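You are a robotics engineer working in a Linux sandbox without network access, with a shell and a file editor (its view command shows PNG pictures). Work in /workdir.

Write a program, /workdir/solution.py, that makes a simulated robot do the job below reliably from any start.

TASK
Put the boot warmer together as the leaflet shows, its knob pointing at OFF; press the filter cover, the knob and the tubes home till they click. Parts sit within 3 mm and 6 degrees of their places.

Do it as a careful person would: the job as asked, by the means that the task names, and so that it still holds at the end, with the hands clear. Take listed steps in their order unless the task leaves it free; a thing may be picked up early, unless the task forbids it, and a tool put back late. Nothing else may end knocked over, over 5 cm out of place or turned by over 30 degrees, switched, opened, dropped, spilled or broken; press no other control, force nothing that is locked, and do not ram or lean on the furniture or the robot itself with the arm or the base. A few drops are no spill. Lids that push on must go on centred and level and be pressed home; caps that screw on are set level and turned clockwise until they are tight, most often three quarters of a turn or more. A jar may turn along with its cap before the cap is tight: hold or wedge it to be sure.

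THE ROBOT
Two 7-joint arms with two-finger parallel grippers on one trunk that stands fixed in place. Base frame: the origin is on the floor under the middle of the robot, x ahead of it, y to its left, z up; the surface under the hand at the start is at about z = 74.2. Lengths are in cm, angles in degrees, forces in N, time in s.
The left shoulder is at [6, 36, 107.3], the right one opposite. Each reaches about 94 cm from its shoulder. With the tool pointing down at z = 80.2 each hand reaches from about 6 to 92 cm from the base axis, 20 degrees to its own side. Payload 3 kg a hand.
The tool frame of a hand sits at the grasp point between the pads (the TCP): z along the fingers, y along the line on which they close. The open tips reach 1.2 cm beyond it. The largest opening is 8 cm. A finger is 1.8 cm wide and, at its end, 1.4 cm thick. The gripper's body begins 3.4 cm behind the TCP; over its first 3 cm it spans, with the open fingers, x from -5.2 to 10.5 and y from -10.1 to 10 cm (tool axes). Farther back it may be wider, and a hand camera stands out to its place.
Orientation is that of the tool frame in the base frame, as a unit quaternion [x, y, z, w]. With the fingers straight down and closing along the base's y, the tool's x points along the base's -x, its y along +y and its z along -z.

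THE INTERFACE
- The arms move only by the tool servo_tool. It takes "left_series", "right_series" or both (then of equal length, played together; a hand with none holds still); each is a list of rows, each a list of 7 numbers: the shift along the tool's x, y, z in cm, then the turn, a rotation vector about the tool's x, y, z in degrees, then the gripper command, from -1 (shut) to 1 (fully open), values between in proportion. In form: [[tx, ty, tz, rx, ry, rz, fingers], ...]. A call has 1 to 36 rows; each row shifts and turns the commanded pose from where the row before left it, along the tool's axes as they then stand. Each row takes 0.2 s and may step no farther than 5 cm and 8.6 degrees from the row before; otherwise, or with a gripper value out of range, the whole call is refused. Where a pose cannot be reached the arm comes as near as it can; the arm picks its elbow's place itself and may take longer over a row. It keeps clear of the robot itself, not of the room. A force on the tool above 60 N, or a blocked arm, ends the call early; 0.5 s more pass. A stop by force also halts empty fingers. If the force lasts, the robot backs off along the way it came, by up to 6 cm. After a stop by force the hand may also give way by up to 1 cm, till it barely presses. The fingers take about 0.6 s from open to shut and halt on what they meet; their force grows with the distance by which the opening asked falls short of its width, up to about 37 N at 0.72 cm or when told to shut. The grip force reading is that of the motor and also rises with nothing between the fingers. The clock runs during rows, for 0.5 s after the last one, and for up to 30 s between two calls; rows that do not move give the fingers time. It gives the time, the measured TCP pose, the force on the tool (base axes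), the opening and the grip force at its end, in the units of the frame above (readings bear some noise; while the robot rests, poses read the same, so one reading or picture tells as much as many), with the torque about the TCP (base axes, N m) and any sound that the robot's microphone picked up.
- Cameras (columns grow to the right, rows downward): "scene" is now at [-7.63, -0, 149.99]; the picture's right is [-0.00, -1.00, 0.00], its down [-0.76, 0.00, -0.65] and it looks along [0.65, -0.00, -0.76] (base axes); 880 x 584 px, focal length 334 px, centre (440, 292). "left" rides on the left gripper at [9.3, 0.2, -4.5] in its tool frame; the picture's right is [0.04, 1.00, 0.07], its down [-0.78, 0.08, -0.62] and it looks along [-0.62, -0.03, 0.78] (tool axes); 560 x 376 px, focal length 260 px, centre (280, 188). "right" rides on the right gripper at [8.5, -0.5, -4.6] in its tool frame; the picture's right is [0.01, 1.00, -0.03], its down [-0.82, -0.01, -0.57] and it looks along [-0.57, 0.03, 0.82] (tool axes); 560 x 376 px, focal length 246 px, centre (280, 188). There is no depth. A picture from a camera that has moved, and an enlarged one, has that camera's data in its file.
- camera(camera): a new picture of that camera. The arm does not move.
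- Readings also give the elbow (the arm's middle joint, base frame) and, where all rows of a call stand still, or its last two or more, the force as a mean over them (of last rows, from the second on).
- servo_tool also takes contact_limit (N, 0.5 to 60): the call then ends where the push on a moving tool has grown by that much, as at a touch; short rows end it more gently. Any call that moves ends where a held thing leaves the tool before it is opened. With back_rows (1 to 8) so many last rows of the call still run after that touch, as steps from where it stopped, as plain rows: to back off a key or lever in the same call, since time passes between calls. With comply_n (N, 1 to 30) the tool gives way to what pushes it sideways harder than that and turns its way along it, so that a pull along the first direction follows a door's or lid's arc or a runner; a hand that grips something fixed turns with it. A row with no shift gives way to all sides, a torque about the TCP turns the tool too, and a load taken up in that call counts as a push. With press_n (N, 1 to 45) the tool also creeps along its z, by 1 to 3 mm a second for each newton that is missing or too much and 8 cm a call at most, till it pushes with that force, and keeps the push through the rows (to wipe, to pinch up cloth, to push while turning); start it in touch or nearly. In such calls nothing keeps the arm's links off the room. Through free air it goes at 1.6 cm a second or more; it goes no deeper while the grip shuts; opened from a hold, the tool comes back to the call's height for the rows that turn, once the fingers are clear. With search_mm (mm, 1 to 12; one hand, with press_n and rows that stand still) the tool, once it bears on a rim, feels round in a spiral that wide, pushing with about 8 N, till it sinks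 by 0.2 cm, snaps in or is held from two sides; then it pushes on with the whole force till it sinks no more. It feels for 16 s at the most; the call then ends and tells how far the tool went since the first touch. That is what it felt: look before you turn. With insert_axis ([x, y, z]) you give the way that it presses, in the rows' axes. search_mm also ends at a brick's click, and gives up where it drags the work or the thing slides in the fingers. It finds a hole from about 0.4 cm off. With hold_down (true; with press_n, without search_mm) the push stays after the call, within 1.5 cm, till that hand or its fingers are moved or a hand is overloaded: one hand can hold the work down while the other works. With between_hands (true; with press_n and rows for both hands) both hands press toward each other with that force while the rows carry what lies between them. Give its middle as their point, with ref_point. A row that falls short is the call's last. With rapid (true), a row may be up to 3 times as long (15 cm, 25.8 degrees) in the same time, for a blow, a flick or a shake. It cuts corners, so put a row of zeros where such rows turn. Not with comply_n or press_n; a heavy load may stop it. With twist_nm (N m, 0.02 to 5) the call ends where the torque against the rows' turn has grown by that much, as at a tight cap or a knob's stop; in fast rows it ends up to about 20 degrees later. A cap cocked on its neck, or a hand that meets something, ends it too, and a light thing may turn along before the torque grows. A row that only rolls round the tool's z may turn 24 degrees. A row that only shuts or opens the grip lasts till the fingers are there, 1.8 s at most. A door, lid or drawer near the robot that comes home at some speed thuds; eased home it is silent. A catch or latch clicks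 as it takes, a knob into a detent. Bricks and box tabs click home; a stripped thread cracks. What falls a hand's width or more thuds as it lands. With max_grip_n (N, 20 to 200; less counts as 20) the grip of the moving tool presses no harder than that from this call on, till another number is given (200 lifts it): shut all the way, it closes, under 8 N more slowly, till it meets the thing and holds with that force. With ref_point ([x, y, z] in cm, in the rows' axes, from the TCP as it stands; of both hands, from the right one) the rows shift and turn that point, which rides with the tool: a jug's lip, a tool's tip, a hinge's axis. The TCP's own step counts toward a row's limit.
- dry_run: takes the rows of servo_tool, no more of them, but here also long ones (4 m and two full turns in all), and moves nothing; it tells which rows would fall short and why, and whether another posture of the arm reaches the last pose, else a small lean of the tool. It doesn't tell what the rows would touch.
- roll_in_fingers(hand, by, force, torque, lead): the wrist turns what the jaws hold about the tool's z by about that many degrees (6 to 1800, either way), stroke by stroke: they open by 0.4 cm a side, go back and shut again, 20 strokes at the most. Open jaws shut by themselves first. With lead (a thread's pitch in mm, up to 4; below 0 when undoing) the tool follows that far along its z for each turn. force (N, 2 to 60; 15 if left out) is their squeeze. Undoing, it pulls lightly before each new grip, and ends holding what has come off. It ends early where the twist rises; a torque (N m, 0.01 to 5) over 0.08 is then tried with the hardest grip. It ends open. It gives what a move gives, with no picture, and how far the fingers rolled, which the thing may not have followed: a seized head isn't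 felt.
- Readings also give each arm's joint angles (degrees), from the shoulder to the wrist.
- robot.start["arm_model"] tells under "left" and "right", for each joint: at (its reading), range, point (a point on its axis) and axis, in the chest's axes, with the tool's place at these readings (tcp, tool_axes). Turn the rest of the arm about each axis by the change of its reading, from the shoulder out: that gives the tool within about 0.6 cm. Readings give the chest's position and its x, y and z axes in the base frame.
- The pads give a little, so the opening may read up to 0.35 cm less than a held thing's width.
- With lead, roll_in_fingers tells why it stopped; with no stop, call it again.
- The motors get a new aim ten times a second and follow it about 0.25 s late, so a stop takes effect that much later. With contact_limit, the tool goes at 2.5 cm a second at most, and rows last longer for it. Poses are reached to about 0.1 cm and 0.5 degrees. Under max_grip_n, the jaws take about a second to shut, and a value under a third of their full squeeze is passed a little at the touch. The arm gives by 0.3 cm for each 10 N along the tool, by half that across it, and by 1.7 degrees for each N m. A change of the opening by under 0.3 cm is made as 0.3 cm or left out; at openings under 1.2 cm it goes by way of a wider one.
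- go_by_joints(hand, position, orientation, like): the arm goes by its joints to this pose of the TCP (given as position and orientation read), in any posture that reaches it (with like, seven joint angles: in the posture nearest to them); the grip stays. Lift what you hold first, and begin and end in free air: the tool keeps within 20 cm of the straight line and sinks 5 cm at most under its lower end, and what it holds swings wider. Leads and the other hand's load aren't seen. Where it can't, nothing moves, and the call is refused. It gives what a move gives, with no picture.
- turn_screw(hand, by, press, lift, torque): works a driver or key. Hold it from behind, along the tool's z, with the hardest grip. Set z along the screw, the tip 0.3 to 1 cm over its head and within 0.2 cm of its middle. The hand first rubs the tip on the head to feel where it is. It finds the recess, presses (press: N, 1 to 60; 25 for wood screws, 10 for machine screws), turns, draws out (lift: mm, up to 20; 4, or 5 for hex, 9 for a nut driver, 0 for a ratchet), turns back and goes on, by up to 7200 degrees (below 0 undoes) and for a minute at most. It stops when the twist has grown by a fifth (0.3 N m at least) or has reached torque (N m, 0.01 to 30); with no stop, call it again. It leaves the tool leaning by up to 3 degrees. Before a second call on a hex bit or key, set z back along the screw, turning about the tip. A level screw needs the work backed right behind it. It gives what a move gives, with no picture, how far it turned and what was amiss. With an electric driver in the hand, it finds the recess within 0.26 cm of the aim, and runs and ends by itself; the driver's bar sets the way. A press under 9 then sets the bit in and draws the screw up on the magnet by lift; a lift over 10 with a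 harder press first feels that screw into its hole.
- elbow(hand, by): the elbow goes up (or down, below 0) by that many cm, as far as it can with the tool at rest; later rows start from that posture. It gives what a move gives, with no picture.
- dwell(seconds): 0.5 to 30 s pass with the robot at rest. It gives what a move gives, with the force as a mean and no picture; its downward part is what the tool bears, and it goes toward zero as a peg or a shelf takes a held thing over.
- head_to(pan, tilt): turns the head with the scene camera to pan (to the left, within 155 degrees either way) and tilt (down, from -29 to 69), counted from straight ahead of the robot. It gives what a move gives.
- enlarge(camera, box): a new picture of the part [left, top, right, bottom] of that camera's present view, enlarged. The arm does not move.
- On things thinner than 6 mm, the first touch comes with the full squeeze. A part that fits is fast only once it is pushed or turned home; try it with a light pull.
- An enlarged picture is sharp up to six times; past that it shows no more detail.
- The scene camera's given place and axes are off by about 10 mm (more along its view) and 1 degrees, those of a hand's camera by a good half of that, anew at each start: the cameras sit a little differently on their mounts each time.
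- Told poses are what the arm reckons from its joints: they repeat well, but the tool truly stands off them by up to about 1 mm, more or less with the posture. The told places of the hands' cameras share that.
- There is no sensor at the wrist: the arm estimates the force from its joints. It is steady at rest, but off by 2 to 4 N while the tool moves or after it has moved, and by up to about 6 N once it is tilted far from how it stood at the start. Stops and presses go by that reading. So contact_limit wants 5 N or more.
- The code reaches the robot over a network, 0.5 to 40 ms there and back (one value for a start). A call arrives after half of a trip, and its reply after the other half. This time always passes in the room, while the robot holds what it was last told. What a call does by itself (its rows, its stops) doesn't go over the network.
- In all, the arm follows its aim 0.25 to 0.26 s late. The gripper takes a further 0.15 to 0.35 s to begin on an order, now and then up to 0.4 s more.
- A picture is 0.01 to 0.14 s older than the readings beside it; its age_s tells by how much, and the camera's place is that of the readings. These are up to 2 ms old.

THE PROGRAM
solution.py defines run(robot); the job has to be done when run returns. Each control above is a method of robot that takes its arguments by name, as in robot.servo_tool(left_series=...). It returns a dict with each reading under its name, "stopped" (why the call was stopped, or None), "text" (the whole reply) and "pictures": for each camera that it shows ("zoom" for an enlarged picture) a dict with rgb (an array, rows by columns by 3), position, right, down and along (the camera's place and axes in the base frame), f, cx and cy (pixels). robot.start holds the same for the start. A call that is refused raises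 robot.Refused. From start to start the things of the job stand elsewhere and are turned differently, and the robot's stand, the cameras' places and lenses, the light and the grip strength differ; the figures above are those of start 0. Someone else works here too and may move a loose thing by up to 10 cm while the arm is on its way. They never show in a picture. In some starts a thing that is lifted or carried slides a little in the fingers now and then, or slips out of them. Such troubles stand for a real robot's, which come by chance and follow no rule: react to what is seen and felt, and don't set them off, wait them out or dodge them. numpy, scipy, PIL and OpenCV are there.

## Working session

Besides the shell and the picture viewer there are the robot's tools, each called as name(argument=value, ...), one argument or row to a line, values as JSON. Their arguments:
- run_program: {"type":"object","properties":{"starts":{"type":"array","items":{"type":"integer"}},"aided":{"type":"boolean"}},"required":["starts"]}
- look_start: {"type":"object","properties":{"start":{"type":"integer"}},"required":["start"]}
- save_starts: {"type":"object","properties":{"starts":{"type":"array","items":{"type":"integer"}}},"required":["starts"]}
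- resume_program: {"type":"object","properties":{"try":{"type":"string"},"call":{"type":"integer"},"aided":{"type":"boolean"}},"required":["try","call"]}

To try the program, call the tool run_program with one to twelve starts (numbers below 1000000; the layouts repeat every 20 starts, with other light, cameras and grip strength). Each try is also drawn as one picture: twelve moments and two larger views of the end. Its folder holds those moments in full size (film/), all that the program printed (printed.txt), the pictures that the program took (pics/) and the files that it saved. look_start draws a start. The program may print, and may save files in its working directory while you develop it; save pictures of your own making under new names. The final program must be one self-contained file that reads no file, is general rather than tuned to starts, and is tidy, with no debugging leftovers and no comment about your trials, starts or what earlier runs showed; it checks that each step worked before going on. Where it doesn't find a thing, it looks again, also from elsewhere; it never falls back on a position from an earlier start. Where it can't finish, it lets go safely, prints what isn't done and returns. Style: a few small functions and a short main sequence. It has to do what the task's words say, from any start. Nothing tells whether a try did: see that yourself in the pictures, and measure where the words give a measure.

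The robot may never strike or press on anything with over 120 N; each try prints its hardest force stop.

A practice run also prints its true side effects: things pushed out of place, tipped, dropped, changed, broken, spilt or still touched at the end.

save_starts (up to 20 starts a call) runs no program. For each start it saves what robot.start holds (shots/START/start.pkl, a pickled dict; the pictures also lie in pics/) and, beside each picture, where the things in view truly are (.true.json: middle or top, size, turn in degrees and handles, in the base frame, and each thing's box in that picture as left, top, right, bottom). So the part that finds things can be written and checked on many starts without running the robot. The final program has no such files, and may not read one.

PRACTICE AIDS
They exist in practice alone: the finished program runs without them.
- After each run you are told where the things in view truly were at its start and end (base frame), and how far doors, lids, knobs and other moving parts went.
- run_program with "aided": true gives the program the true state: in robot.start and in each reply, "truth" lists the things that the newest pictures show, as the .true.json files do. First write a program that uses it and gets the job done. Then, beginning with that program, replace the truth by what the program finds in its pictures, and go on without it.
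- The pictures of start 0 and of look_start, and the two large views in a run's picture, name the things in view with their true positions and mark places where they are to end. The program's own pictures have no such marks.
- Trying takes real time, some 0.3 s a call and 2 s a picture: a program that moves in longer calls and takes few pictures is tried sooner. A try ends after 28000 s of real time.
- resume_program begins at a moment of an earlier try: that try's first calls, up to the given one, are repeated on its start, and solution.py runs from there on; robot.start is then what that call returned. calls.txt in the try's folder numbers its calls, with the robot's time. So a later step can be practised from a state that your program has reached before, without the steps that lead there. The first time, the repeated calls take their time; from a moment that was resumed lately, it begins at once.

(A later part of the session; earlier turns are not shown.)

```bash
cd /workdir && sed -n 1,420p solution.py
```

```text
"""Assemble the boot warmer: felt, cover, knob (at OFF), tubes, drip cups, nozzles.

Things are found by matching the edges and colours of simple shape models to the pictures. The
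cameras are calibrated on the base, moves are checked against a model of the arms and of what stands
on the table, and every part is measured in the hand before it goes in and in its seat afterwards.
Lengths are in cm, angles in degrees, poses are 4 x 4 matrices in the robot's base frame.
"""
import copy
import itertools
import re
from collections import namedtuple

import cv2
import numpy as np
from scipy.spatial.transform import Rotation

HANDS = ("left", "right")
UP = np.array([0.0, 0.0, 1.0])


# ---------------------------------------------------------------- poses

def shift(x=0.0, y=0.0, z=0.0):
    pose = np.eye(4)
    pose[:3, 3] = x, y, z
    return pose


def turn(x=0.0, y=0.0, z=0.0):
    """The turn by this rotation vector."""
    pose = np.eye(4)
    pose[:3, :3] = cv2.Rodrigues(np.radians([x, y, z]))[0]
    return pose


def inverse(pose):
    return np.linalg.inv(pose)


def apply(pose, points):
    return np.asarray(points) @ pose[:3, :3].T + pose[:3, 3]


def place_of(pose):
    return pose[:3, 3]


def yaw_of(pose):
    return np.degrees(np.arctan2(pose[1, 0], pose[0, 0]))


def tilt_of(pose):
    return np.degrees(np.arccos(np.clip(pose[2, 2], -1, 1)))


def turn_between(a, b):
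    """The rotation vector, in a's axes, that takes a to b."""
    return Rotation.from_matrix(a[:3, :3].T @ b[:3, :3]).as_rotvec(degrees=True)


def norm(vectors):
    return np.linalg.norm(vectors, axis=-1)


def unit(vectors):
    return vectors / np.maximum(norm(vectors), 1e-9)[..., None]


def distance(a, b):
    return norm(place_of(a) - place_of(b))


def wrap(angle, period=360):
    return (angle + period / 2) % period - period / 2


def raised(pose, height):
    return shift(z=height) @ pose


def pointing_down(yaw, pitch=0):
    """An attitude of the tool. At yaw 0 its camera is on the robot's side; a pitch above 0 lifts the camera."""
    return turn(z=yaw) @ turn(y=180 + pitch)


def nudged(pose, change):
    """The pose shifted by change[:3] and turned about its own origin by change[3:6], in base axes."""
    moved = turn(*change[3:6]) @ pose
    moved[:3, 3] = place_of(pose) + change[:3]
    return moved


# ---------------------------------------------------------------- shapes

def subdivided(points, scale=1.0, step=0.5):
    """The polyline with extra points, so that no piece is longer than step."""
    points = np.array(points, float)
    pieces = [np.linspace(a, b, int(norm((b - a) * scale) / step) + 1, endpoint=False)
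              for a, b in zip(points, points[1:])]
    return np.vstack(pieces + [points[-1]])


class Solid:
    """A profile of (offset, height) points swept round an axis, or round a rectangle of half sizes `half`."""

    CELL = 0.025

    def __init__(self, profile, half=(0, 0), at=(0, 0)):
        self.profile, self.half, self.at = np.array(profile, float), np.array(half, float), np.array(at, float)
        cells = self.cells(self.profile[:, 0], self.profile[:, 1])
        section = np.zeros(cells.max(axis=0)[::-1] + 3, np.uint8)
        self.section = cv2.erode(cv2.fillPoly(section, [cells], 1), np.ones((5, 5))) > 0

    def cells(self, offset, height):
        return np.stack([(offset + self.half.min()) / self.CELL, height / self.CELL + 2], -1).astype(np.int32)

    def contains(self, points):
        x, y = np.abs(points[..., 0] - self.at[0]), np.abs(points[..., 1] - self.at[1])
        offset = np.maximum(x - self.half[0], y - self.half[1]) if self.half.any() else np.hypot(x, y)
        cells = np.clip(self.cells(offset, points[..., 2]), 0, np.array(self.section.shape[::-1]) - 1)
        return self.section[cells[..., 1], cells[..., 0]]

    def edges(self):
        """For each edge of the mesh: its middle, its run and the normals of the faces beside it."""
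        if self.half.any():
            corners = [(1, -1), (1, 1), (-1, 1), (-1, -1), (1, -1)]
            ring = subdivided(corners, self.half, 0.35)[:-1]
        else:
            angles = np.radians(np.arange(0, 360, 7.5))
            ring = np.c_[np.cos(angles), np.sin(angles)]
        profile = subdivided(self.profile)
        flat = self.at + ring[:, None] * (self.half + profile[:, :1])
        here = np.dstack([flat, np.broadcast_to(profile[:, 1], flat.shape[:2])])
        beside = np.roll(here, -1, axis=0)
        normals = unit(np.cross(beside[:, 1:] - here[:, :-1], here[:, 1:] - beside[:, :-1]))
        level = [(here + beside)[:, 1:-1] / 2, (beside - here)[:, 1:-1], normals[:, :-1], normals[:, 1:]]
        rising = [(here[:, 1:] + here[:, :-1]) / 2, np.diff(here, axis=1), normals, np.roll(normals, 1, axis=0)]
        return np.concatenate([np.stack(group, 2).reshape(-1, 4, 3) for group in (level, rising)])


def block(half, height):
    return Solid([(-min(half), 0), (0, 0), (0, height), (-min(half), height)], half)


def stripe(half, at, height):
    return Solid([(0, height - 0.01), (0, height), (-min(half), height)], half, at)


class Shape:
    """A thing made of solids. Its origin is its middle, and `scale` turns the solids' lengths into cm."""

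    def __init__(self, solids, scale):
        self.bodies = [solid for solid in solids if solid.section.any()]
        self.round = not solids[0].half.any()
        edges = np.concatenate([solid.edges() for solid in solids])
        self.size = np.ptp(edges[:, 0], axis=0) * scale
        self.scale, self.middle = scale, UP * self.size / 2
        edges[:, :2] *= scale
        edges[:, 0] -= self.middle
        bend = np.sum(edges[:, 2] * edges[:, 3], axis=1)
        real = (bend < 0.9999) & (norm(edges[:, 1]) > 0.02)
        self.edges, self.sharp = edges[real], bend[real] < 0.75
        cloud = np.random.default_rng(0).uniform(-0.5, 0.5, (1000, 3)) * self.size
        self.inner_points = cloud[self.contains(cloud)][:40]
        self.corners = self.edges[:, 0]

    def contains(self, points):
        return np.any([solid.contains((points + self.middle) / self.scale) for solid in self.bodies], axis=0)

    def end(self, side):
        """The shape with only the edges of its last quarter along x, on this side."""
        end, keep = copy.copy(self), self.edges[:, 0, 0] * np.sign(side) > self.size[0] / 4
        end.edges, end.sharp = self.edges[keep], self.sharp[keep]
        return end

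    def hides(self, points, eye, depth):
        """Which points have the shape between them and the eye, within `depth` of them."""
        steps = np.geomspace(0.6, depth, 36) - 0.5
        return self.contains(points[:, None] + unit(eye - points)[:, None] * steps[:, None]).any(axis=1)

    def outline(self, eye):
        """Middles and runs of the creases and silhouette edges that show from the eye."""
        front = np.einsum("nkd,nd->nk", self.edges[:, 2:], eye - self.edges[:, 0]) > 0
        edges = self.edges[np.where(self.sharp, front.any(axis=1), front[:, 0] != front[:, 1])]
        edges = edges[~self.hides(edges[:, 0], eye, norm(self.size))]
        return edges[:, 0], edges[:, 1]


# ---------------------------------------------------------------- the kit

DECK, FRAME_TOP, SOCKET_TOP, TUBE_LENGTH = 4.5, 5.17, 6.4, 13.0
FRAME, SPINDLE, SOCKETS = (-3.92, -3.29), (4.33, -3.44), [(-5.375, 3.135), (5.375, 3.135)]
USUAL_SCALE, ROUGH_TABLE_HEIGHT = 1.15, 74.2


def arc(centre, radii, start, stop, points=5):
    angles = np.radians(np.linspace(start, stop, points))
    return list(np.add(centre, np.c_[np.cos(angles), np.sin(angles)] * radii))


def rings(*corners):
    """A closed profile through these corners."""
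    start = np.mean([corners[0], corners[-1]], axis=0)
    return [start, *corners, start]


SOLIDS = {
    "base": [
        Solid([(-6.5, 0), *arc((-0.78, 0.8), 0.78, -90, 0), *arc((-0.74, DECK - 0.74), 0.74, 0, 90), (-6.5, DECK)],
              half=(9.5, 6.5)),
        *[Solid(rings((2.08, DECK), (2.08, 6.32), (2, SOCKET_TOP), (1.72, SOCKET_TOP), (1.58, 6.26), (1.58, DECK)),
                at=socket) for socket in SOCKETS],
        Solid(rings((0, DECK), (0, FRAME_TOP), (-0.21, FRAME_TOP), (-0.21, DECK)), half=(2.66, 1.87), at=FRAME),
        *[stripe((0.155, 1.25), np.add(FRAME, (0.482 * k, 0)), DECK + 0.02) for k in range(-4, 5)],
        Solid([(0.25, DECK), (0.25, 5.3), (0, 5.37)], at=SPINDLE)],
    "felt": [block((2.35, 1.57), 1.55)],
    "cover": [Solid([(-2.245, 1.63), (-0.31, 1.63), (-0.31, 0), (0, 0), (0, 1.96), (-2.245, 1.96)], half=(3.03, 2.245)),
              *[stripe((0.168, 1.31), (0.69 * k, 0), 1.97) for k in range(-3, 4)]],
    "knob": [Solid([(0, 0), (1.26, 0), (1.26, 1.3), (1.13, 1.5), (0, 1.5)]), stripe((0.565, 0.14), (-0.565, 0), 1.53)],
    "tube": [Solid(rings((1.558, 0), (1.558, TUBE_LENGTH), (1.3, TUBE_LENGTH), (1.3, 0)))],
    "cup": [Solid(rings((2.51, 0), (2.51, 1.46), (2.27, 1.46), (2.27, 0.47), (1.61, 0.47), (1.61, 0)))],
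    "nozzle": [Solid([(0, 0), (1.08, 0), (1.21, 0.12), (1.22, 1.37), (1.89, 1.37), (1.89, 4.25), (1.64, 5.33),
                      (1.0, 6.08), (0, 6.3)])],
}

# Ranges of lightness and of warmth (red over blue), as logarithms of their ratio to the table's.
COLOURS = {
    "base": ((-1.5, -0.1), (-0.9, -0.2)), "felt": ((-0.45, 1.0), (-0.12, 0.15)), "cover": ((-1.3, 0.5), (0.4, 3.0)),
    "knob": ((-0.45, 1.0), (-0.15, 0.2)), "tube": ((-0.7, 0.6), (-0.3, 0.07)), "cup": ((-1.3, 0.5), (0.4, 3.0)),
    "nozzle": ((-2.2, -0.4), (-0.25, 0.1)),
}

# How a part usually rests, and how else it may: its turn, and the yaw after which it looks the same.
RESTS = {"base": [(turn(), 360)], "felt": [(turn(), 180)], "cover": [(turn(), 180)], "knob": [(turn(), 0)],
         "tube": [(turn(x=90), 180), (turn(), 0)], "cup": [(turn(), 0)], "nozzle": [(turn(), 0)]}
ODD_RESTS = {"felt": [(turn(x=90), 180), (turn(y=90), 180)],
             "cover": [(turn(x=90), 360), (turn(y=90), 360), (turn(x=180), 180)],
             "knob": [(turn(x=90), 360), (turn(x=180), 0)], "tube": [],
             "cup": [(turn(x=90), 360), (turn(x=180), 0)], "nozzle": [(turn(x=90), 360)]}

# The leaflet's steps. `spot` and `floor` tell where on the base the part's underside ends up,
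# `rim` is the height at which it meets the seat's edge if it comes down off centre.
Seat = namedtuple("Seat", "name spot floor rim")
TUBE_TOP = DECK + TUBE_LENGTH
SEATS = [Seat("felt", FRAME, DECK, FRAME_TOP), Seat("cover", FRAME, DECK, FRAME_TOP), Seat("knob", SPINDLE, DECK, 5.36),
         *[Seat("tube", socket, DECK, SOCKET_TOP) for socket in SOCKETS],
         *[Seat("cup", socket, SOCKET_TOP, TUBE_TOP) for socket in SOCKETS],
         *[Seat("nozzle", socket, TUBE_TOP - 1.37, TUBE_TOP) for socket in SOCKETS]]
# The parts that click home, each with the opening at which the fingertips bear on its top.
CLICKING = {"cover": 2.4, "knob": 1.3, "tube": 2.0}


class Kind(Shape):
    """One sort of part of the kit."""

    def __init__(self, name, scale):
        super().__init__(SOLIDS[name], scale)
        self.name, self.flat = name, self.size[2] < self.size[1]

    def half_extent(self, direction):
        """How far the part reaches from its middle in this direction of its own axes."""
        x, y, z = np.abs(direction) * self.size / 2
        return (np.hypot(x, y) if self.round else x + y) + z

    def clearest(self, view):
        """The view in which the part stands out best from the table."""
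        return view.vivid() if self.name == "tube" else view

    def resting(self, attitude, spot):
        """The pose in which the part, turned like this, rests on this point of the table."""
        pose = attitude.copy()
        pose[:3, 3] = spot + UP * self.half_extent(attitude[2, :3])
        return pose

    def symmetries(self, pointer_counts=True):
        """The turns after which the part sits just as well."""
        step = 360 if self.name == "knob" and pointer_counts else 15 if self.round else 180
        flips = (0, 180) if self.name in ("felt", "tube") else (0,)
        return np.array([turn(z=yaw) @ turn(x=flip) for yaw in range(0, 360, step) for flip in flips])


# ---------------------------------------------------------------- pictures

def told_pose(picture):
    pose = shift(*picture["position"])
    pose[:3, :3] = Rotation.from_matrix(np.c_[picture["right"], picture["down"], picture["along"]]).as_matrix()
    return pose


def blurred(layer, width):
    return cv2.GaussianBlur(layer, (0, 0), width)


def edge_energy(tones):
    """Per pixel: the squared gradient as a vector of doubled angle, and its length."""
    dx, dy = (cv2.Sobel(tones, -1, *order, scale=1 / 8) for order in ((1, 0), (0, 1)))
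    return np.dstack([(dx * dx - dy * dy).sum(axis=2), (2 * dx * dy).sum(axis=2), (dx * dx + dy * dy).sum(axis=2)])


def crisp_edges(rgb):
    """The layer of edge normals as doubled angles: of length 1 on a sharp edge, 0 on soft shadows and plain faces."""
    fine, coarse = (edge_energy(blurred(np.log(rgb + np.float32(40)), width)) for width in (1, 3))
    excess = np.maximum(np.sqrt(fine[..., 2:]) - np.sqrt(coarse[..., 2:]), 0) ** 2
    return unit(fine[..., :2]) * excess / (excess + 0.015 ** 2)


def doubled(normals):
    x, y = normals[..., 0], normals[..., 1]
    return np.stack([x * x - y * y, 2 * x * y], -1)


class View:
    """A picture with its camera, whose told pose is put right by `correction`."""

    def __init__(self, picture, correction=np.eye(4), table_tone=0):
        self.pose = told_pose(picture) @ correction
        self.focal = picture["f"]
        self.centre = np.array([picture["cx"], picture["cy"]]) - 0.5
        self.size = np.array(picture["rgb"].shape[1::-1])
        self.colours = blurred(picture["rgb"].astype(np.float32), 0.9) + 15
        self.tones = np.log(self.colours) - np.float32(table_tone)
        self.lightness, self.warmth = self.tones.mean(axis=2), self.tones[..., 0] - self.tones[..., 2]
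        self.crisp = crisp_edges(picture["rgb"])
        self.open = np.pad(np.ones(self.size[::-1] - 6, np.float32), 3)

    def at(self, pose):
        view = copy.copy(self)
        view.pose = pose
        return view

    def vivid(self):
        """The view with its hues much stronger: a grey tube differs from the table in little else."""
        view = copy.copy(self)
        boost = blurred(self.warmth, 0.7).clip(-0.4, 0.4)[..., None] * np.float32([4, 0, -4])
        view.tones, view.colours = self.tones + boost, self.colours * np.exp(boost)
        view.crisp = crisp_edges(view.colours)
        return view

    def depth(self, points):
        return np.maximum((points - place_of(self.pose)) @ self.pose[:3, 2], 0.1)

    def project(self, points):
        across = (points - place_of(self.pose)) @ self.pose[:3, :2]
        return self.centre + self.focal * across / self.depth(points)[..., None]

    def shows(self, points):
        return self.sample(self.project(points), self.open) > 0.5

    def sample(self, pixels, layer):
        if not pixels.size:
            return np.zeros(pixels.shape[:-1] + layer.shape[2:])
        grid = pixels.reshape(len(pixels), -1, 2).astype(np.float32)
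        values = cv2.remap(layer, grid, None, cv2.INTER_LINEAR, borderMode=cv2.BORDER_REPLICATE)
        return values.reshape(pixels.shape[:-1] + layer.shape[2:])

    def tone_at(self, points):
        """The usual logarithmic colour at those of these points that show."""
        return np.median(self.sample(self.project(points[self.shows(points)]), np.log(self.colours)), axis=0)

    def ahead(self, corners):
        """The corners of as much of a convex body as lies in front of the camera."""
        marked = np.c_[corners, (corners - place_of(self.pose)) @ self.pose[:3, 2] - 1]
        front, back = marked[marked[:, 3] > 0][:, None], marked[marked[:, 3] <= 0]
        spans = back[::len(back) // 8 + 1] - front
        return np.hstack([front, front - spans * front[..., 3:] / spans[..., 3:]]).reshape(-1, 4)[:, :3]

    def past(self, bodies):
        """The view without what these convex bodies, each given by its corners, cover."""
        view = copy.copy(self)
        view.open = self.open.copy()
        for corners in filter(len, map(self.ahead, bodies)):
            hull = cv2.convexHull(np.clip(self.project(corners), -3e4, 3e4).astype(np.int32))
            cv2.polylines(cv2.fillConvexPoly(view.open, hull, 0), [hull], True, 0, 5)
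        return view

    def coloured(self, lightness, warmth):
        """The layer that is 1 where lightness and warmth lie in these ranges."""
        return (cv2.inRange(self.lightness, *lightness) & cv2.inRange(self.warmth, *warmth) > 0).astype(np.float32)

    def grain(self, blur):
        """A layer like that of the crisp edges, but smeared out by so many pixels."""
        energy = blurred(edge_energy(blurred(self.tones, blur / 2)), blur) * blur ** 2
        return energy[..., :2] * self.open[..., None] / (energy[..., 2:] + 0.05 ** 2)


def sized(pose, scale):
    return pose @ np.diag([scale, scale, scale, 1.0])


def visible_edges(shape, pose, view):
    """The shape's edge points that the view shows, with their normals and lengths in the picture."""
    points, runs = shape.outline(apply(inverse(pose), place_of(view.pose)))
    along = view.project(apply(pose, points + runs / 2)) - view.project(apply(pose, points - runs / 2))
    keep = view.shows(apply(pose, points))
    return points[keep], unit(along[keep, ::-1] * [1, -1]), norm(along[keep])


def match_edges(shape, pose, view, reach):
    """Pair the shape's edge points with the picture's edges within `reach` cm of them."""
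    points, normals, lengths = visible_edges(shape, pose, view)
    if not len(points):
        return points, normals, normals, lengths
    pixels = view.project(apply(pose, points))
    per_cm = view.focal / view.depth(apply(pose, points))
    steps = np.linspace(-1, 1, 25)
    spans = np.maximum(reach * per_cm, 2.5)[:, None] * normals
    sideways = normals[:, ::-1] * [1, -1] * np.clip(lengths / 3, 1, 3)[:, None]
    grid = (pixels[:, None, None] + steps[:, None, None] * spans[:, None, None]
            + np.array([[-1], [0], [1]]) * sideways[:, None, None])
    gap = (normals * np.maximum(norm(spans) / 12, 1)[:, None])[:, None, None]
    outer, inner = (view.sample(grid + way, view.colours).mean(axis=2) for way in (gap, -gap))
    rise, contrast = norm(outer - inner), norm(np.log(outer / inner))[:, 1:-1]
    before, middle, after = rise[:, :-2], rise[:, 1:-1], rise[:, 2:]
    merit = ((middle >= before) & (middle > after)) * contrast / (contrast + 0.15) * np.exp(-1.5 * steps[1:-1] ** 2)
    best = np.arange(len(points)), merit.argmax(axis=1)
    vertex = (before - after)[best] / np.minimum(2 * (before + after - 2 * middle)[best], -1e-6)
    found = pixels + (steps[1:-1][best[1]] + np.clip(vertex, -1, 1) / 12)[:, None] * spans
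    trust = (merit[best] > 0) * np.clip((contrast[best] - 0.02) / 0.1, 0, 1) * lengths / per_cm
    return points, found, normals / per_cm[:, None], trust
```

run_program(
  starts=[220,221,222,223,224,225,226,227,228,229,230,231],
  aided=false,
)

```text
start 220: the program ran to its end; ended at 718 s after 276 calls; force stops 0; side effects: none; picture: runs/054_start220/film.png
truly, at the start (base frame, cm): boot warmer base middle [64.1, 10.3, 77.6], turned 4.0 degrees; felt filter middle [54.7, 22.7, 75.0], turned 134.0 degrees; drip cup middle [67.7, -8.0, 75.0], turned 165.0 degrees; nozzle middle [58.5, 32.0, 77.5], turned 91.0 degrees; drip cup middle [69.8, -17.0, 75.0], turned 147.0 degrees; nozzle middle [48.4, 5.9, 77.5], turned -45.0 degrees; filter cover middle [56.8, -4.7, 75.3], turned 80.0 degrees; timer knob middle [75.7, 34.0, 75.0], turned -122.0 degrees; air tube middle [62.6, 39.2, 75.9], turned 100.0 degrees; air tube middle [57.6, -16.7, 75.9], turned -55.0 degrees; worn sole brush middle [60.2, 46.4, 76.3], turned -80.0 degrees; boot scraper middle [62.1, 67.0, 79.0], turned -89.0 degrees; new sole brush middle [62.1, 67.0, 77.1], turned -89.0 degrees; thumb nut middle [52.3, 66.8, 77.6], turned -89.0 degrees; thumb nut middle [71.8, 67.1, 77.6], turned -89.0 degrees
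truly, at the end (base frame, cm): boot warmer base middle [64.1, 10.3, 77.6], turned 4.0 degrees; felt filter middle [60.3, 6.5, 79.8], turned -176.0 degrees; drip cup middle [69.5, 14.0, 81.8], turned -150.0 degrees; nozzle middle [69.6, 14.1, 94.8], turned 149.0 degrees; drip cup middle [58.1, 13.2, 81.8], turned 169.0 degrees; nozzle middle [58.1, 13.2, 94.8], turned -9.0 degrees; filter cover middle [60.2, 6.4, 80.1], turned 4.0 degrees; timer knob middle [69.0, 6.9, 79.9], turned 4.0 degrees; air tube middle [69.6, 14.0, 86.0], turned 94.0 degrees; air tube middle [58.1, 13.2, 86.0], turned -73.0 degrees; thumb nut middle [52.3, 66.8, 77.6], turned -89.0 degrees
truly, parts that move: light switch rocker turns from -7 (shut) to 7 (open) degrees: 7 at the start, 7 to 7 on the way, 7 at the end
The boot warmer is put together.

start 221: the program ran to its end; ended at 608 s after 237 calls; force stops 0; side effects: none; picture: runs/054_start221/film.png
truly, at the start (base frame, cm): boot warmer base middle [56.8, -14.5, 77.2], turned -7.0 degrees; felt filter middle [46.9, -28.8, 74.5], turned 38.0 degrees; drip cup middle [38.2, -9.3, 74.4], turned 163.0 degrees; nozzle middle [67.1, 4.5, 77.1], turned 177.0 degrees; drip cup middle [51.5, 18.0, 74.4], turned -166.0 degrees; nozzle middle [30.8, -32.6, 77.1], turned -36.0 degrees; filter cover middle [57.9, -28.3, 74.7], turned -148.0 degrees; timer knob middle [32.0, -11.8, 74.5], turned 118.0 degrees; air tube middle [47.5, 6.4, 75.4], turned -24.0 degrees; air tube middle [39.8, -38.0, 75.4], turned 82.0 degrees; worn sole brush middle [54.7, 27.4, 75.7], turned -106.0 degrees; thumb nut middle [63.5, 41.2, 77.0], turned -112.0 degrees; leaflet middle [80.9, -16.3, 87.6], turned -94.0 degrees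; boot scraper middle [54.6, 44.7, 78.3], turned -112.0 degrees; new sole brush middle [54.6, 44.7, 76.4], turned -112.0 degrees; leaflet middle [83.0, 46.6, 87.6], turned -94.0 degrees
truly, at the end (base frame, cm): boot warmer base middle [56.7, -14.5, 77.2], turned -7.0 degrees; felt filter middle [51.8, -17.5, 79.5], turned 173.0 degrees; drip cup middle [51.1, -10.3, 81.6], turned 143.0 degrees; nozzle middle [51.2, -10.3, 95.2], turned 126.0 degrees; drip cup middle [63.1, -11.9, 81.6], turned -143.0 degrees; nozzle middle [63.1, -11.8, 95.2], turned -4.0 degrees; filter cover middle [51.9, -17.6, 79.8], turned -7.0 degrees; timer knob middle [61.0, -18.9, 79.5], turned -7.0 degrees; air tube middle [51.2, -10.3, 86.0], turned 88.0 degrees; air tube middle [63.1, -11.7, 86.0], turned -83.0 degrees; thumb nut middle [45.7, 48.2, 77.0], turned -112.0 degrees; boot scraper middle [54.6, 44.7, 78.3], turned -112.0 degrees; new sole brush middle [54.6, 44.7, 76.4], turned -112.0 degrees
The boot warmer is put together.

start 222: the program ran to its end; ended at 1821 s after 476 calls; force stops 0; side effects: none; picture: runs/054_start222/film.png
truly, at the start (base frame, cm): boot warmer base middle [62.0, -18.8, 78.1], turned -109.0 degrees; felt filter middle [54.0, 6.2, 75.3], turned -147.0 degrees; drip cup middle [56.2, -41.7, 75.3], turned 75.0 degrees; nozzle middle [65.3, 10.6, 78.0], turned -53.0 degrees; drip cup middle [74.6, -24.0, 75.3], turned -8.0 degrees; nozzle middle [45.4, -9.4, 78.0], turned 17.0 degrees; filter cover middle [43.3, -18.0, 75.6], turned -92.0 degrees; timer knob middle [73.0, -36.9, 75.3], turned 93.0 degrees; air tube middle [76.5, 3.6, 76.2], turned -8.0 degrees; air tube middle [45.5, -39.5, 76.2], turned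 124.0 degrees; worn sole brush middle [63.7, 23.3, 76.6], turned -93.0 degrees
truly, at the end (base frame, cm): boot warmer base middle [61.7, -19.0, 78.1], turned -108.0 degrees; felt filter middle [59.5, -13.6, 80.4], turned -108.0 degrees; drip cup middle [63.2, -25.9, 82.6], turned 86.0 degrees; nozzle middle [75.9, -11.9, 76.5], turned -137.0 degrees; drip cup middle [67.0, -14.3, 82.6], turned 12.0 degrees; nozzle middle [67.0, -14.3, 96.3], turned -5.0 degrees; filter cover middle [59.6, -13.6, 80.7], turned -108.0 degrees; timer knob middle [56.4, -22.4, 80.5], turned -108.0 degrees; air tube middle [63.2, -25.9, 87.0], turned 28.0 degrees; air tube middle [67.0, -14.3, 87.0], turned -69.0 degrees; thumb nut middle [50.2, 44.4, 78.0], turned -95.0 degrees; boot scraper middle [60.3, 43.4, 79.4], turned -95.0 degrees
truly, parts that move: light switch rocker turns from -7 (shut) to 7 (open) degrees: 7 at the start, 7 to 7 on the way, 7 at the end
Setback: the cover does not lie as it was seen.
Setback: the tube slipped.
Setback: the nozzle slipped.
Setback: no way was found to take the nozzle.
Setback: no way was found to take the nozzle.
Setback: no way was found to take the nozzle.
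Setback: no way was found to take the nozzle.
Setback: no way was found to take the nozzle.
Setback: no way was found to take the nozzle.
Setback: no way was found to take the nozzle.
Setback: no way was found to take the nozzle.
Setback: no way was found to take the nozzle.
Setback: no way was found to take the nozzle.
Setback: no way was found to take the nozzle.
Setback: no way was found to take the nozzle.
Setback: no way was found to take the nozzle.
Setback: no way was found to take the nozzle.
Setback: no way was found to take the nozzle.
Setback: no way was found to take the nozzle.
Setback: no way was found to take the nozzle.
Setback: no way was found to take the nozzle.
Setback: no way was found to take the nozzle.
Setback: no way was found to take the nozzle.
Not done: a nozzle is not fitted.

start 223: the program ran to its end; ended at 823 s after 304 calls; force stops 0; side effects: none; picture: runs/054_start223/film.png
truly, at the start (base frame, cm): boot warmer base middle [66.4, -16.6, 77.0], turned -93.0 degrees; felt filter middle [63.1, 7.5, 74.2], turned -130.0 degrees; drip cup middle [48.5, -38.6, 74.1], turned 119.0 degrees; nozzle middle [57.3, 16.5, 76.9], turned -128.0 degrees; drip cup middle [80.8, -25.4, 74.1], turned 111.0 degrees; nozzle middle [81.0, -12.4, 76.9], turned 53.0 degrees; filter cover middle [50.1, -16.1, 74.4], turned -161.0 degrees; timer knob middle [51.8, -5.9, 74.2], turned 132.0 degrees; air tube middle [77.1, 11.1, 75.1], turned 54.0 degrees; air tube middle [70.3, -38.9, 75.1], turned 21.0 degrees; worn sole brush middle [67.5, 23.9, 75.4], turned -96.0 degrees; leaflet middle [97.6, -14.9, 86.6], turned -91.0 degrees
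truly, at the end (base frame, cm): boot warmer base middle [67.3, -10.1, 77.0], turned -92.0 degrees; felt filter middle [63.8, -5.5, 79.4], turned -92.0 degrees; drip cup middle [70.8, -16.3, 81.5], turned 171.0 degrees; nozzle middle [71.1, -3.9, 95.5], turned -110.0 degrees; drip cup middle [71.2, -4.0, 81.5], turned 92.0 degrees; nozzle middle [70.7, -16.4, 95.5], turned 146.0 degrees; filter cover middle [63.7, -5.5, 79.6], turned -91.0 degrees; timer knob middle [63.2, -14.9, 79.4], turned -91.0 degrees; air tube middle [70.8, -16.3, 86.0], turned -164.0 degrees; air tube middle [71.1, -4.0, 86.0], turned -91.0 degrees; thumb nut middle [55.8, 44.7, 76.7], turned -98.0 degrees
truly, parts that move: light switch rocker turns from -7 (shut) to 7 (open) degrees: 7 at the start, 7 to 7 on the way, 7 at the end
The boot warmer is put together.

start 224: the program ran to its end; ended at 857 s after 344 calls; force stops 0; side effects: none; picture: runs/054_start224/film.png
truly, at the start (base frame, cm): boot warmer base middle [66.6, -18.6, 77.5], turned 163.0 degrees; felt filter middle [79.0, 10.9, 74.6], turned 114.0 degrees; drip cup middle [50.0, 15.3, 74.6], turned 49.0 degrees; nozzle middle [67.2, -0.3, 77.4], turned -116.0 degrees; drip cup middle [45.4, -8.4, 74.6], turned -103.0 degrees; nozzle middle [44.1, -25.4, 77.4], turned -170.0 degrees; filter cover middle [56.1, 1.1, 74.9], turned 127.0 degrees; timer knob middle [56.3, -27.2, 74.6], turned -19.0 degrees; air tube middle [61.5, 21.9, 75.6], turned -178.0 degrees; air tube middle [69.5, 10.6, 81.4], turned -86.0 degrees; worn sole brush middle [63.5, 35.4, 75.9], turned -89.0 degrees; thumb nut middle [54.4, 53.6, 77.2], turned -90.0 degrees; boot scraper middle [64.3, 53.7, 78.6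], turned -90.0 degrees; new sole brush middle [64.3, 53.7, 76.6], turned -90.0 degrees; thumb nut middle [74.3, 53.7, 77.2], turned -90.0 degrees
truly, at the end (base frame, cm): boot warmer base middle [70.0, -14.7, 77.5], turned 161.0 degrees; felt filter middle [75.6, -12.5, 80.0], turned 161.0 degrees; drip cup middle [62.8, -16.2, 82.2], turned -15.0 degrees; nozzle middle [62.8, -16.1, 96.5], turned -137.0 degrees; drip cup middle [74.8, -20.2, 82.2], turned -124.0 degrees; nozzle middle [74.9, -20.2, 96.5], turned -162.0 degrees; filter cover middle [75.6, -12.5, 80.2], turned 161.0 degrees; timer knob middle [66.5, -9.2, 80.0], turned 162.0 degrees; air tube middle [74.9, -20.2, 86.8], turned 132.0 degrees; air tube middle [62.8, -16.2, 86.8], turned -157.0 degrees; thumb nut middle [54.4, 53.6, 77.2], turned -90.0 degrees
truly, parts that move: light switch rocker turns from -7 (shut) to 7 (open) degrees: 7 at the start, 7 to 7 on the way, 7 at the end
Setback: the felt does not sit well in the fingers.
Setback: the felt does not sit well in the fingers.
Setback: the nozzle slipped.
The boot warmer is put together.

start 225: the program ran to its end; ended at 1276 s after 385 calls; force stops 0; side effects: none; picture: runs/054_start225/film.png
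truly, at the start (base frame, cm): boot warmer base middle [58.4, 2.9, 78.2], turned 8.0 degrees; felt filter middle [45.7, 21.9, 75.5], turned 98.0 degrees; drip cup middle [66.2, -12.5, 75.5], turned -156.0 degrees; nozzle middle [69.0, 26.0, 78.1], turned 9.0 degrees; drip cup middle [71.4, -28.4, 75.5], turned 76.0 degrees; nozzle middle [42.6, -13.3, 78.1], turned 85.0 degrees; filter cover middle [56.6, -14.7, 75.7], turned -2.0 degrees; timer knob middle [54.2, 22.2, 75.5], turned -58.0 degrees; air tube middle [72.8, -11.8, 76.4], turned -73.0 degrees; air tube middle [56.7, -27.4, 76.4], turned -30.0 degrees; leaflet middle [91.9, -0.4, 89.0], turned -91.0 degrees; worn sole brush middle [55.3, 34.7, 76.8], turned -94.0 degrees; light switch rocker middle [104.1, 19.1, 124.9], turned to 7.0 degrees (shut -7.0, open 7.0)
truly, at the end (base frame, cm): boot warmer base middle [58.5, 2.5, 78.2], turned 6.0 degrees; felt filter middle [54.6, -1.6, 80.5], turned 6.0 degrees; drip cup middle [64.1, 6.4, 82.5], turned -163.0 degrees; nozzle middle [52.3, 5.3, 95.9], turned -16.0 degrees; drip cup middle [52.3, 5.2, 82.5], turned 111.0 degrees; nozzle middle [64.1, 6.5, 95.9], turned 115.0 degrees; filter cover middle [54.6, -1.6, 80.7], turned 6.0 degrees; timer knob middle [63.7, -0.9, 80.5], turned 8.0 degrees; air tube middle [52.3, 5.3, 86.8], turned 39.0 degrees; air tube middle [64.0, 6.5, 86.8], turned -92.0 degrees; thumb nut middle [44.8, 54.7, 78.2], turned -88.0 degrees; boot scraper middle [54.9, 55.0, 79.6], turned -88.0 degrees; new sole brush middle [54.9, 55.0, 77.6], turned -88.0 degrees
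truly, parts that move: light switch rocker turns from -7 (shut) to 7 (open) degrees: 7 at the start, 7 to 7 on the way, 7 at the end
Setback: the knob does not lie as it was seen.
Setback: the tube slipped.
Setback: no way was found to take the tube.
Setback: the tube does not lie as it was seen.
Setback: the tube does not lie as it was seen.
Setback: the tube does not lie as it was seen.
Setback: the tube does not lie as it was seen.
Setback: the tube does not lie as it was seen.
The boot warmer is put together.

start 226: the program ran to its end; ended at 748 s after 291 calls; force stops 0; side effects: none; picture: runs/054_start226/film.png
truly, at the start (base frame, cm): boot warmer base middle [65.6, -13.8, 76.7], turned -79.0 degrees; felt filter middle [52.4, 1.4, 74.0], turned -59.0 degrees; drip cup middle [82.3, 11.1, 74.0], turned -63.0 degrees; nozzle middle [64.2, 2.9, 76.7], turned -158.0 degrees; drip cup middle [72.1, -44.9, 74.0], turned -111.0 degrees; nozzle middle [48.1, -30.5, 76.7], turned -119.0 degrees; filter cover middle [63.1, -42.2, 74.3], turned 111.0 degrees; timer knob middle [82.8, -25.9, 74.0], turned 25.0 degrees; air tube middle [81.6, -8.5, 74.9], turned -17.0 degrees; air tube middle [66.4, -31.3, 74.9], turned -104.0 degrees
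truly, at the end (base frame, cm): boot warmer base middle [65.6, -13.8, 76.7], turned -79.0 degrees; felt filter middle [61.2, -10.1, 79.1], turned -79.0 degrees; drip cup middle [67.9, -7.2, 81.2], turned -116.0 degrees; nozzle middle [70.2, -19.2, 94.9], turned -166.0 degrees; drip cup middle [70.2, -19.1, 81.2], turned -98.0 degrees; nozzle middle [68.0, -7.2, 94.9], turned -96.0 degrees; filter cover middle [61.1, -10.2, 79.4], turned 101.0 degrees; timer knob middle [62.7, -19.4, 79.1], turned -78.0 degrees; air tube middle [70.2, -19.1, 85.6], turned 102.0 degrees; air tube middle [67.9, -7.2, 85.6], turned 115.0 degrees
truly, parts that move: light switch rocker turns from -7 (shut) to 7 (open) degrees: 7 at the start, 7 to 7 on the way, 7 at the end
Setback: the felt does not sit well in the fingers.
The boot warmer is put together.

start 227: the program ran to its end; ended at 718 s after 256 calls; force stops 0; side effects: none; picture: runs/054_start227/film.png
truly, at the start (base frame, cm): boot warmer base middle [67.6, 0.8, 77.8], turned -132.0 degrees; felt filter middle [46.0, 10.5, 75.1], turned 57.0 degrees; drip cup middle [48.0, -6.3, 75.0], turned 148.0 degrees; nozzle middle [54.3, 7.9, 77.7], turned -36.0 degrees; drip cup middle [67.1, -21.5, 75.0], turned -24.0 degrees; nozzle middle [60.7, -23.1, 77.7], turned 7.0 degrees; filter cover middle [65.6, 28.9, 75.3], turned 140.0 degrees; timer knob middle [76.2, -18.6, 75.1], turned -98.0 degrees; air tube middle [53.3, 28.4, 75.9], turned -92.0 degrees; air tube middle [49.7, -20.9, 75.9], turned 142.0 degrees; worn sole brush middle [66.0, 40.8, 76.3], turned -107.0 degrees; boot scraper middle [61.9, 60.7, 79.0], turned -102.0 degrees; thumb nut middle [71.5, 58.6, 77.7], turned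 -102.0 degrees
truly, at the end (base frame, cm): boot warmer base middle [67.2, 0.8, 77.8], turned -130.0 degrees; felt filter middle [67.3, 6.5, 80.1], turned 50.0 degrees; drip cup middle [66.1, -5.9, 82.1], turned 170.0 degrees; nozzle middle [66.0, -6.0, 95.6], turned -80.0 degrees; drip cup middle [73.6, 3.1, 82.1], turned 88.0 degrees; nozzle middle [73.7, 3.2, 95.6], turned -6.0 degrees; filter cover middle [67.2, 6.5, 80.3], turned 50.0 degrees; timer knob middle [61.2, -0.4, 80.1], turned -129.0 degrees; air tube middle [73.7, 3.1, 86.4], turned -36.0 degrees; air tube middle [66.0, -6.0, 86.4], turned -85.0 degrees; thumb nut middle [52.4, 62.8, 77.7], turned -102.0 degrees; boot scraper middle [61.9, 60.7, 79.0], turned -102.0 degrees
truly, parts that move: light switch rocker turns from -7 (shut) to 7 (open) degrees: 7 at the start, 7 to 7 on the way, 7 at the end
Setback: the felt does not sit well in the fingers.
Setback: the tube does not lie as it was seen.
Setback: the base is not to be seen.
Setback: the base is not to be seen.
The boot warmer is put together.

start 228: the program ran to its end; ended at 776 s after 277 calls; force stops 0; side effects: none; picture: runs/054_start228/film.png
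truly, at the start (base frame, cm): boot warmer base middle [66.8, 10.8, 77.3], turned -88.0 degrees; felt filter middle [51.6, 25.7, 74.5], turned -101.0 degrees; drip cup middle [78.2, 27.7, 74.4], turned 38.0 degrees; nozzle middle [53.4, 16.5, 77.2], turned 136.0 degrees; drip cup middle [51.2, -18.1, 74.4], turned 115.0 degrees; nozzle middle [76.4, -18.6, 77.2], turned -161.0 degrees; filter cover middle [49.0, -4.4, 74.7], turned 0.0 degrees; timer knob middle [67.5, -11.0, 74.5], turned 110.0 degrees; air tube middle [73.8, 37.6, 75.4], turned 75.0 degrees; air tube middle [81.4, 8.2, 75.4], turned -178.0 degrees; worn sole brush middle [57.2, 46.8, 75.6], turned -86.0 degrees; boot scraper middle [65.9, 66.1, 78.3], turned -97.0 degrees; thumb nut middle [56.3, 67.2, 77.0], turned -97.0 degrees; new sole brush middle [65.9, 66.1, 76.4], turned -97.0 degrees
truly, at the end (base frame, cm): boot warmer base middle [66.8, 10.8, 77.3], turned -88.0 degrees; felt filter middle [62.7, 15.2, 79.7], turned -88.0 degrees; drip cup middle [70.7, 4.8, 81.8], turned 68.0 degrees; nozzle middle [70.1, 17.2, 95.8], turned 108.0 degrees; drip cup middle [70.1, 17.2, 81.8], turned 164.0 degrees; nozzle middle [70.6, 4.8, 95.8], turned 170.0 degrees; filter cover middle [62.8, 15.1, 79.9], turned 91.0 degrees; timer knob middle [63.0, 5.7, 79.7], turned -87.0 degrees; air tube middle [70.1, 17.2, 86.3], turned 93.0 degrees; air tube middle [70.6, 4.8, 86.3], turned 32.0 degrees; worn sole brush middle [57.2, 46.8, 75.6], turned -86.0 degrees
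truly, parts that move: light switch rocker turns from -7 (shut) to 7 (open) degrees: 7 at the start, 7 to 7 on the way, 7 at the end
The boot warmer is put together.

start 229: the program ran to its end; ended at 2917 s after 542 calls; force stops 0; side effects: warmer tube on the floor; picture: runs/054_start229/film.png
truly, at the start (base frame, cm): boot warmer base middle [57.1, -9.2, 77.5], turned 6.0 degrees; felt filter middle [48.0, 14.3, 74.8], turned 111.0 degrees; drip cup middle [59.9, 5.6, 74.7], turned 51.0 degrees; nozzle middle [70.5, 18.4, 77.4], turned -91.0 degrees; drip cup middle [38.1, -10.5, 74.7], turned -94.0 degrees; nozzle middle [38.0, -19.8, 77.4], turned 52.0 degrees; filter cover middle [46.1, 3.0, 75.0], turned 43.0 degrees; timer knob middle [60.6, -34.1, 74.8], turned -140.0 degrees; air tube middle [49.5, 22.7, 75.6], turned 177.0 degrees; air tube middle [44.7, -27.9, 75.6], turned -1.0 degrees; worn sole brush middle [59.0, 31.3, 76.0], turned -92.0 degrees; thumb nut middle [61.4, 47.8, 77.4], turned -105.0 degrees; boot scraper middle [51.9, 50.3, 78.7], turned -105.0 degrees; new sole brush middle [51.9, 50.3, 76.8], turned -105.0 degrees; thumb nut middle [42.3, 52.8, 77.4], turned -105.0 degrees; leaflet middle [84.8, 50.9, 88.1], turned -91.0 degrees
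truly, at the end (base frame, cm): boot warmer base middle [57.1, -9.2, 77.5], turned 6.0 degrees; felt filter middle [53.1, -13.4, 79.9], turned 5.0 degrees; drip cup middle [59.9, 5.6, 74.7], turned 51.0 degrees; nozzle middle [70.5, 18.4, 77.4], turned -91.0 degrees; drip cup middle [38.1, -10.5, 74.7], turned -94.0 degrees; nozzle middle [57.2, -29.3, 77.4], turned -10.0 degrees; filter cover middle [53.1, -13.4, 80.2], turned 6.0 degrees; timer knob middle [62.4, -12.6, 79.9], turned 5.0 degrees; air tube middle [62.9, -5.0, 86.4], turned -84.0 degrees; air tube middle [83.1, -119.4, 1.7], turned 177.0 degrees; thumb nut middle [42.3, 52.8, 77.4], turned -105.0 degrees; boot scraper middle [51.9, 50.3, 78.7], turned -105.0 degrees; new sole brush middle [51.9, 50.3, 76.8], turned -105.0 degrees; thumb nut middle [61.4, 47.8, 77.4], turned -105.0 degrees
truly, parts that move: light switch rocker turns from -7 (shut) to 7 (open) degrees: 7 at the start, 7 to 7 on the way, 7 at the end
Setback: the tube slipped.
Setback: no way was found to take the tube.
Setback: the tube does not lie as it was seen.
Setback: no way was found to take the tube.
Setback: no way was found to take the tube.
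Setback: the tube does not lie as it was seen.
Setback: the tube does not lie as it was seen.
Setback: the tube does not lie as it was seen.
Setback: no way was found to take the tube.
Setback: the fingers missed the tube.
Setback: the tube does not lie as it was seen.
Setback: the tube does not lie as it was seen.
Setback: the tube does not lie as it was seen.
Setback: the tube does not lie as it was seen.
Setback: the fingers missed the tube.
Setback: the tube does not lie as it was seen.
Setback: no way was found to take the tube.
Setback: no way was found to take the tube.
Setback: no way was found to take the tube.
Not done: a tube is not fitted; a cup is not fitted; a cup is not fitted; a nozzle is not fitted; a nozzle is not fitted.

start 230: the program ran to its end; ended at 607 s after 231 calls; force stops 0; side effects: none; picture: runs/054_start230/film.png
truly, at the start (base frame, cm): boot warmer base middle [58.7, 2.0, 78.9], turned -81.0 degrees; felt filter middle [43.7, 14.3, 75.9], turned -158.0 degrees; drip cup middle [62.9, -24.3, 75.8], turned -117.0 degrees; nozzle middle [65.1, 21.7, 78.8], turned 94.0 degrees; drip cup middle [38.1, -23.0, 75.8], turned 81.0 degrees; nozzle middle [41.9, 4.7, 78.8], turned 89.0 degrees; filter cover middle [53.7, 20.5, 76.2], turned -73.0 degrees; timer knob middle [49.2, -18.0, 75.9], turned -71.0 degrees; air tube middle [48.8, 31.5, 76.9], turned -83.0 degrees; air tube middle [62.5, -17.0, 82.9], turned 38.0 degrees; worn sole brush middle [60.0, 41.3, 77.0], turned -102.0 degrees
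truly, at the end (base frame, cm): boot warmer base middle [58.7, 2.0, 78.9], turned -81.0 degrees; felt filter middle [54.0, 6.1, 81.4], turned -81.0 degrees; drip cup middle [63.5, -3.9, 83.7], turned -92.0 degrees; nozzle middle [61.4, 9.0, 98.5], turned 75.0 degrees; drip cup middle [61.3, 9.2, 83.7], turned 151.0 degrees; nozzle middle [63.6, -3.8, 98.5], turned 123.0 degrees; filter cover middle [53.9, 6.0, 81.7], turned 100.0 degrees; timer knob middle [55.4, -3.9, 81.4], turned -80.0 degrees; air tube middle [61.4, 9.1, 88.4], turned -51.0 degrees; air tube middle [63.5, -3.8, 88.4], turned 65.0 degrees; thumb nut middle [53.5, 58.9, 78.3], turned -93.0 degrees; boot scraper middle [63.1, 58.3, 79.7], turned -93.0 degrees
The boot warmer is put together.

start 231: the program ran to its end; ended at 709 s after 272 calls; force stops 0; side effects: none; picture: runs/054_start231/film.png
truly, at the start (base frame, cm): boot warmer base middle [66.8, 5.0, 77.9], turned -165.0 degrees; felt filter middle [59.4, -25.5, 75.3], turned -159.0 degrees; drip cup middle [55.4, 18.6, 75.2], turned -115.0 degrees; nozzle middle [46.9, 13.9, 77.8], turned 34.0 degrees; drip cup middle [75.8, -11.0, 75.2], turned 9.0 degrees; nozzle middle [67.9, -29.9, 77.8], turned -136.0 degrees; filter cover middle [58.8, -8.8, 75.5], turned -9.0 degrees; timer knob middle [58.0, -33.4, 75.3], turned -2.0 degrees; air tube middle [72.8, 21.2, 76.1], turned 61.0 degrees; air tube middle [79.1, -26.4, 76.1], turned -174.0 degrees; worn sole brush middle [56.2, 30.1, 76.5], turned -76.0 degrees; thumb nut middle [43.1, 49.5, 77.8], turned -87.0 degrees; boot scraper middle [52.6, 50.1, 79.1], turned -87.0 degrees; new sole brush middle [52.6, 50.1, 77.2], turned -87.0 degrees;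 thumb nut middle [62.1, 50.6, 77.8], turned -87.0 degrees
truly, at the end (base frame, cm): boot warmer base middle [66.7, 4.7, 77.9], turned -166.0 degrees; felt filter middle [70.0, 9.2, 80.2], turned -167.0 degrees; drip cup middle [61.8, 0.1, 82.2], turned -132.0 degrees; nozzle middle [73.3, 2.8, 95.4], turned 1.0 degrees; drip cup middle [73.2, 2.8, 82.2], turned -27.0 degrees; nozzle middle [61.9, 0.0, 95.4], turned -92.0 degrees; filter cover middle [70.0, 9.2, 80.4], turned 14.0 degrees; timer knob middle [61.3, 7.3, 80.2], turned -168.0 degrees; air tube middle [73.2, 2.8, 86.4], turned 88.0 degrees; air tube middle [61.9, 0.1, 86.4], turned -76.0 degrees; thumb nut middle [43.1, 49.5, 77.8], turned -87.0 degrees; boot scraper middle [52.6, 50.1, 79.1], turned -87.0 degrees; new sole brush middle [52.6, 50.1, 77.2], turned -87.0 degrees; thumb nut middle [62.1, 50.6, 77.8], turned -87.0 degrees
truly, parts that move: light switch rocker turns from -7 (shut) to 7 (open) degrees: 7 at the start, 7 to 7 on the way, 7 at the end
Setback: the knob does not sit right.
The boot warmer is put together.
```

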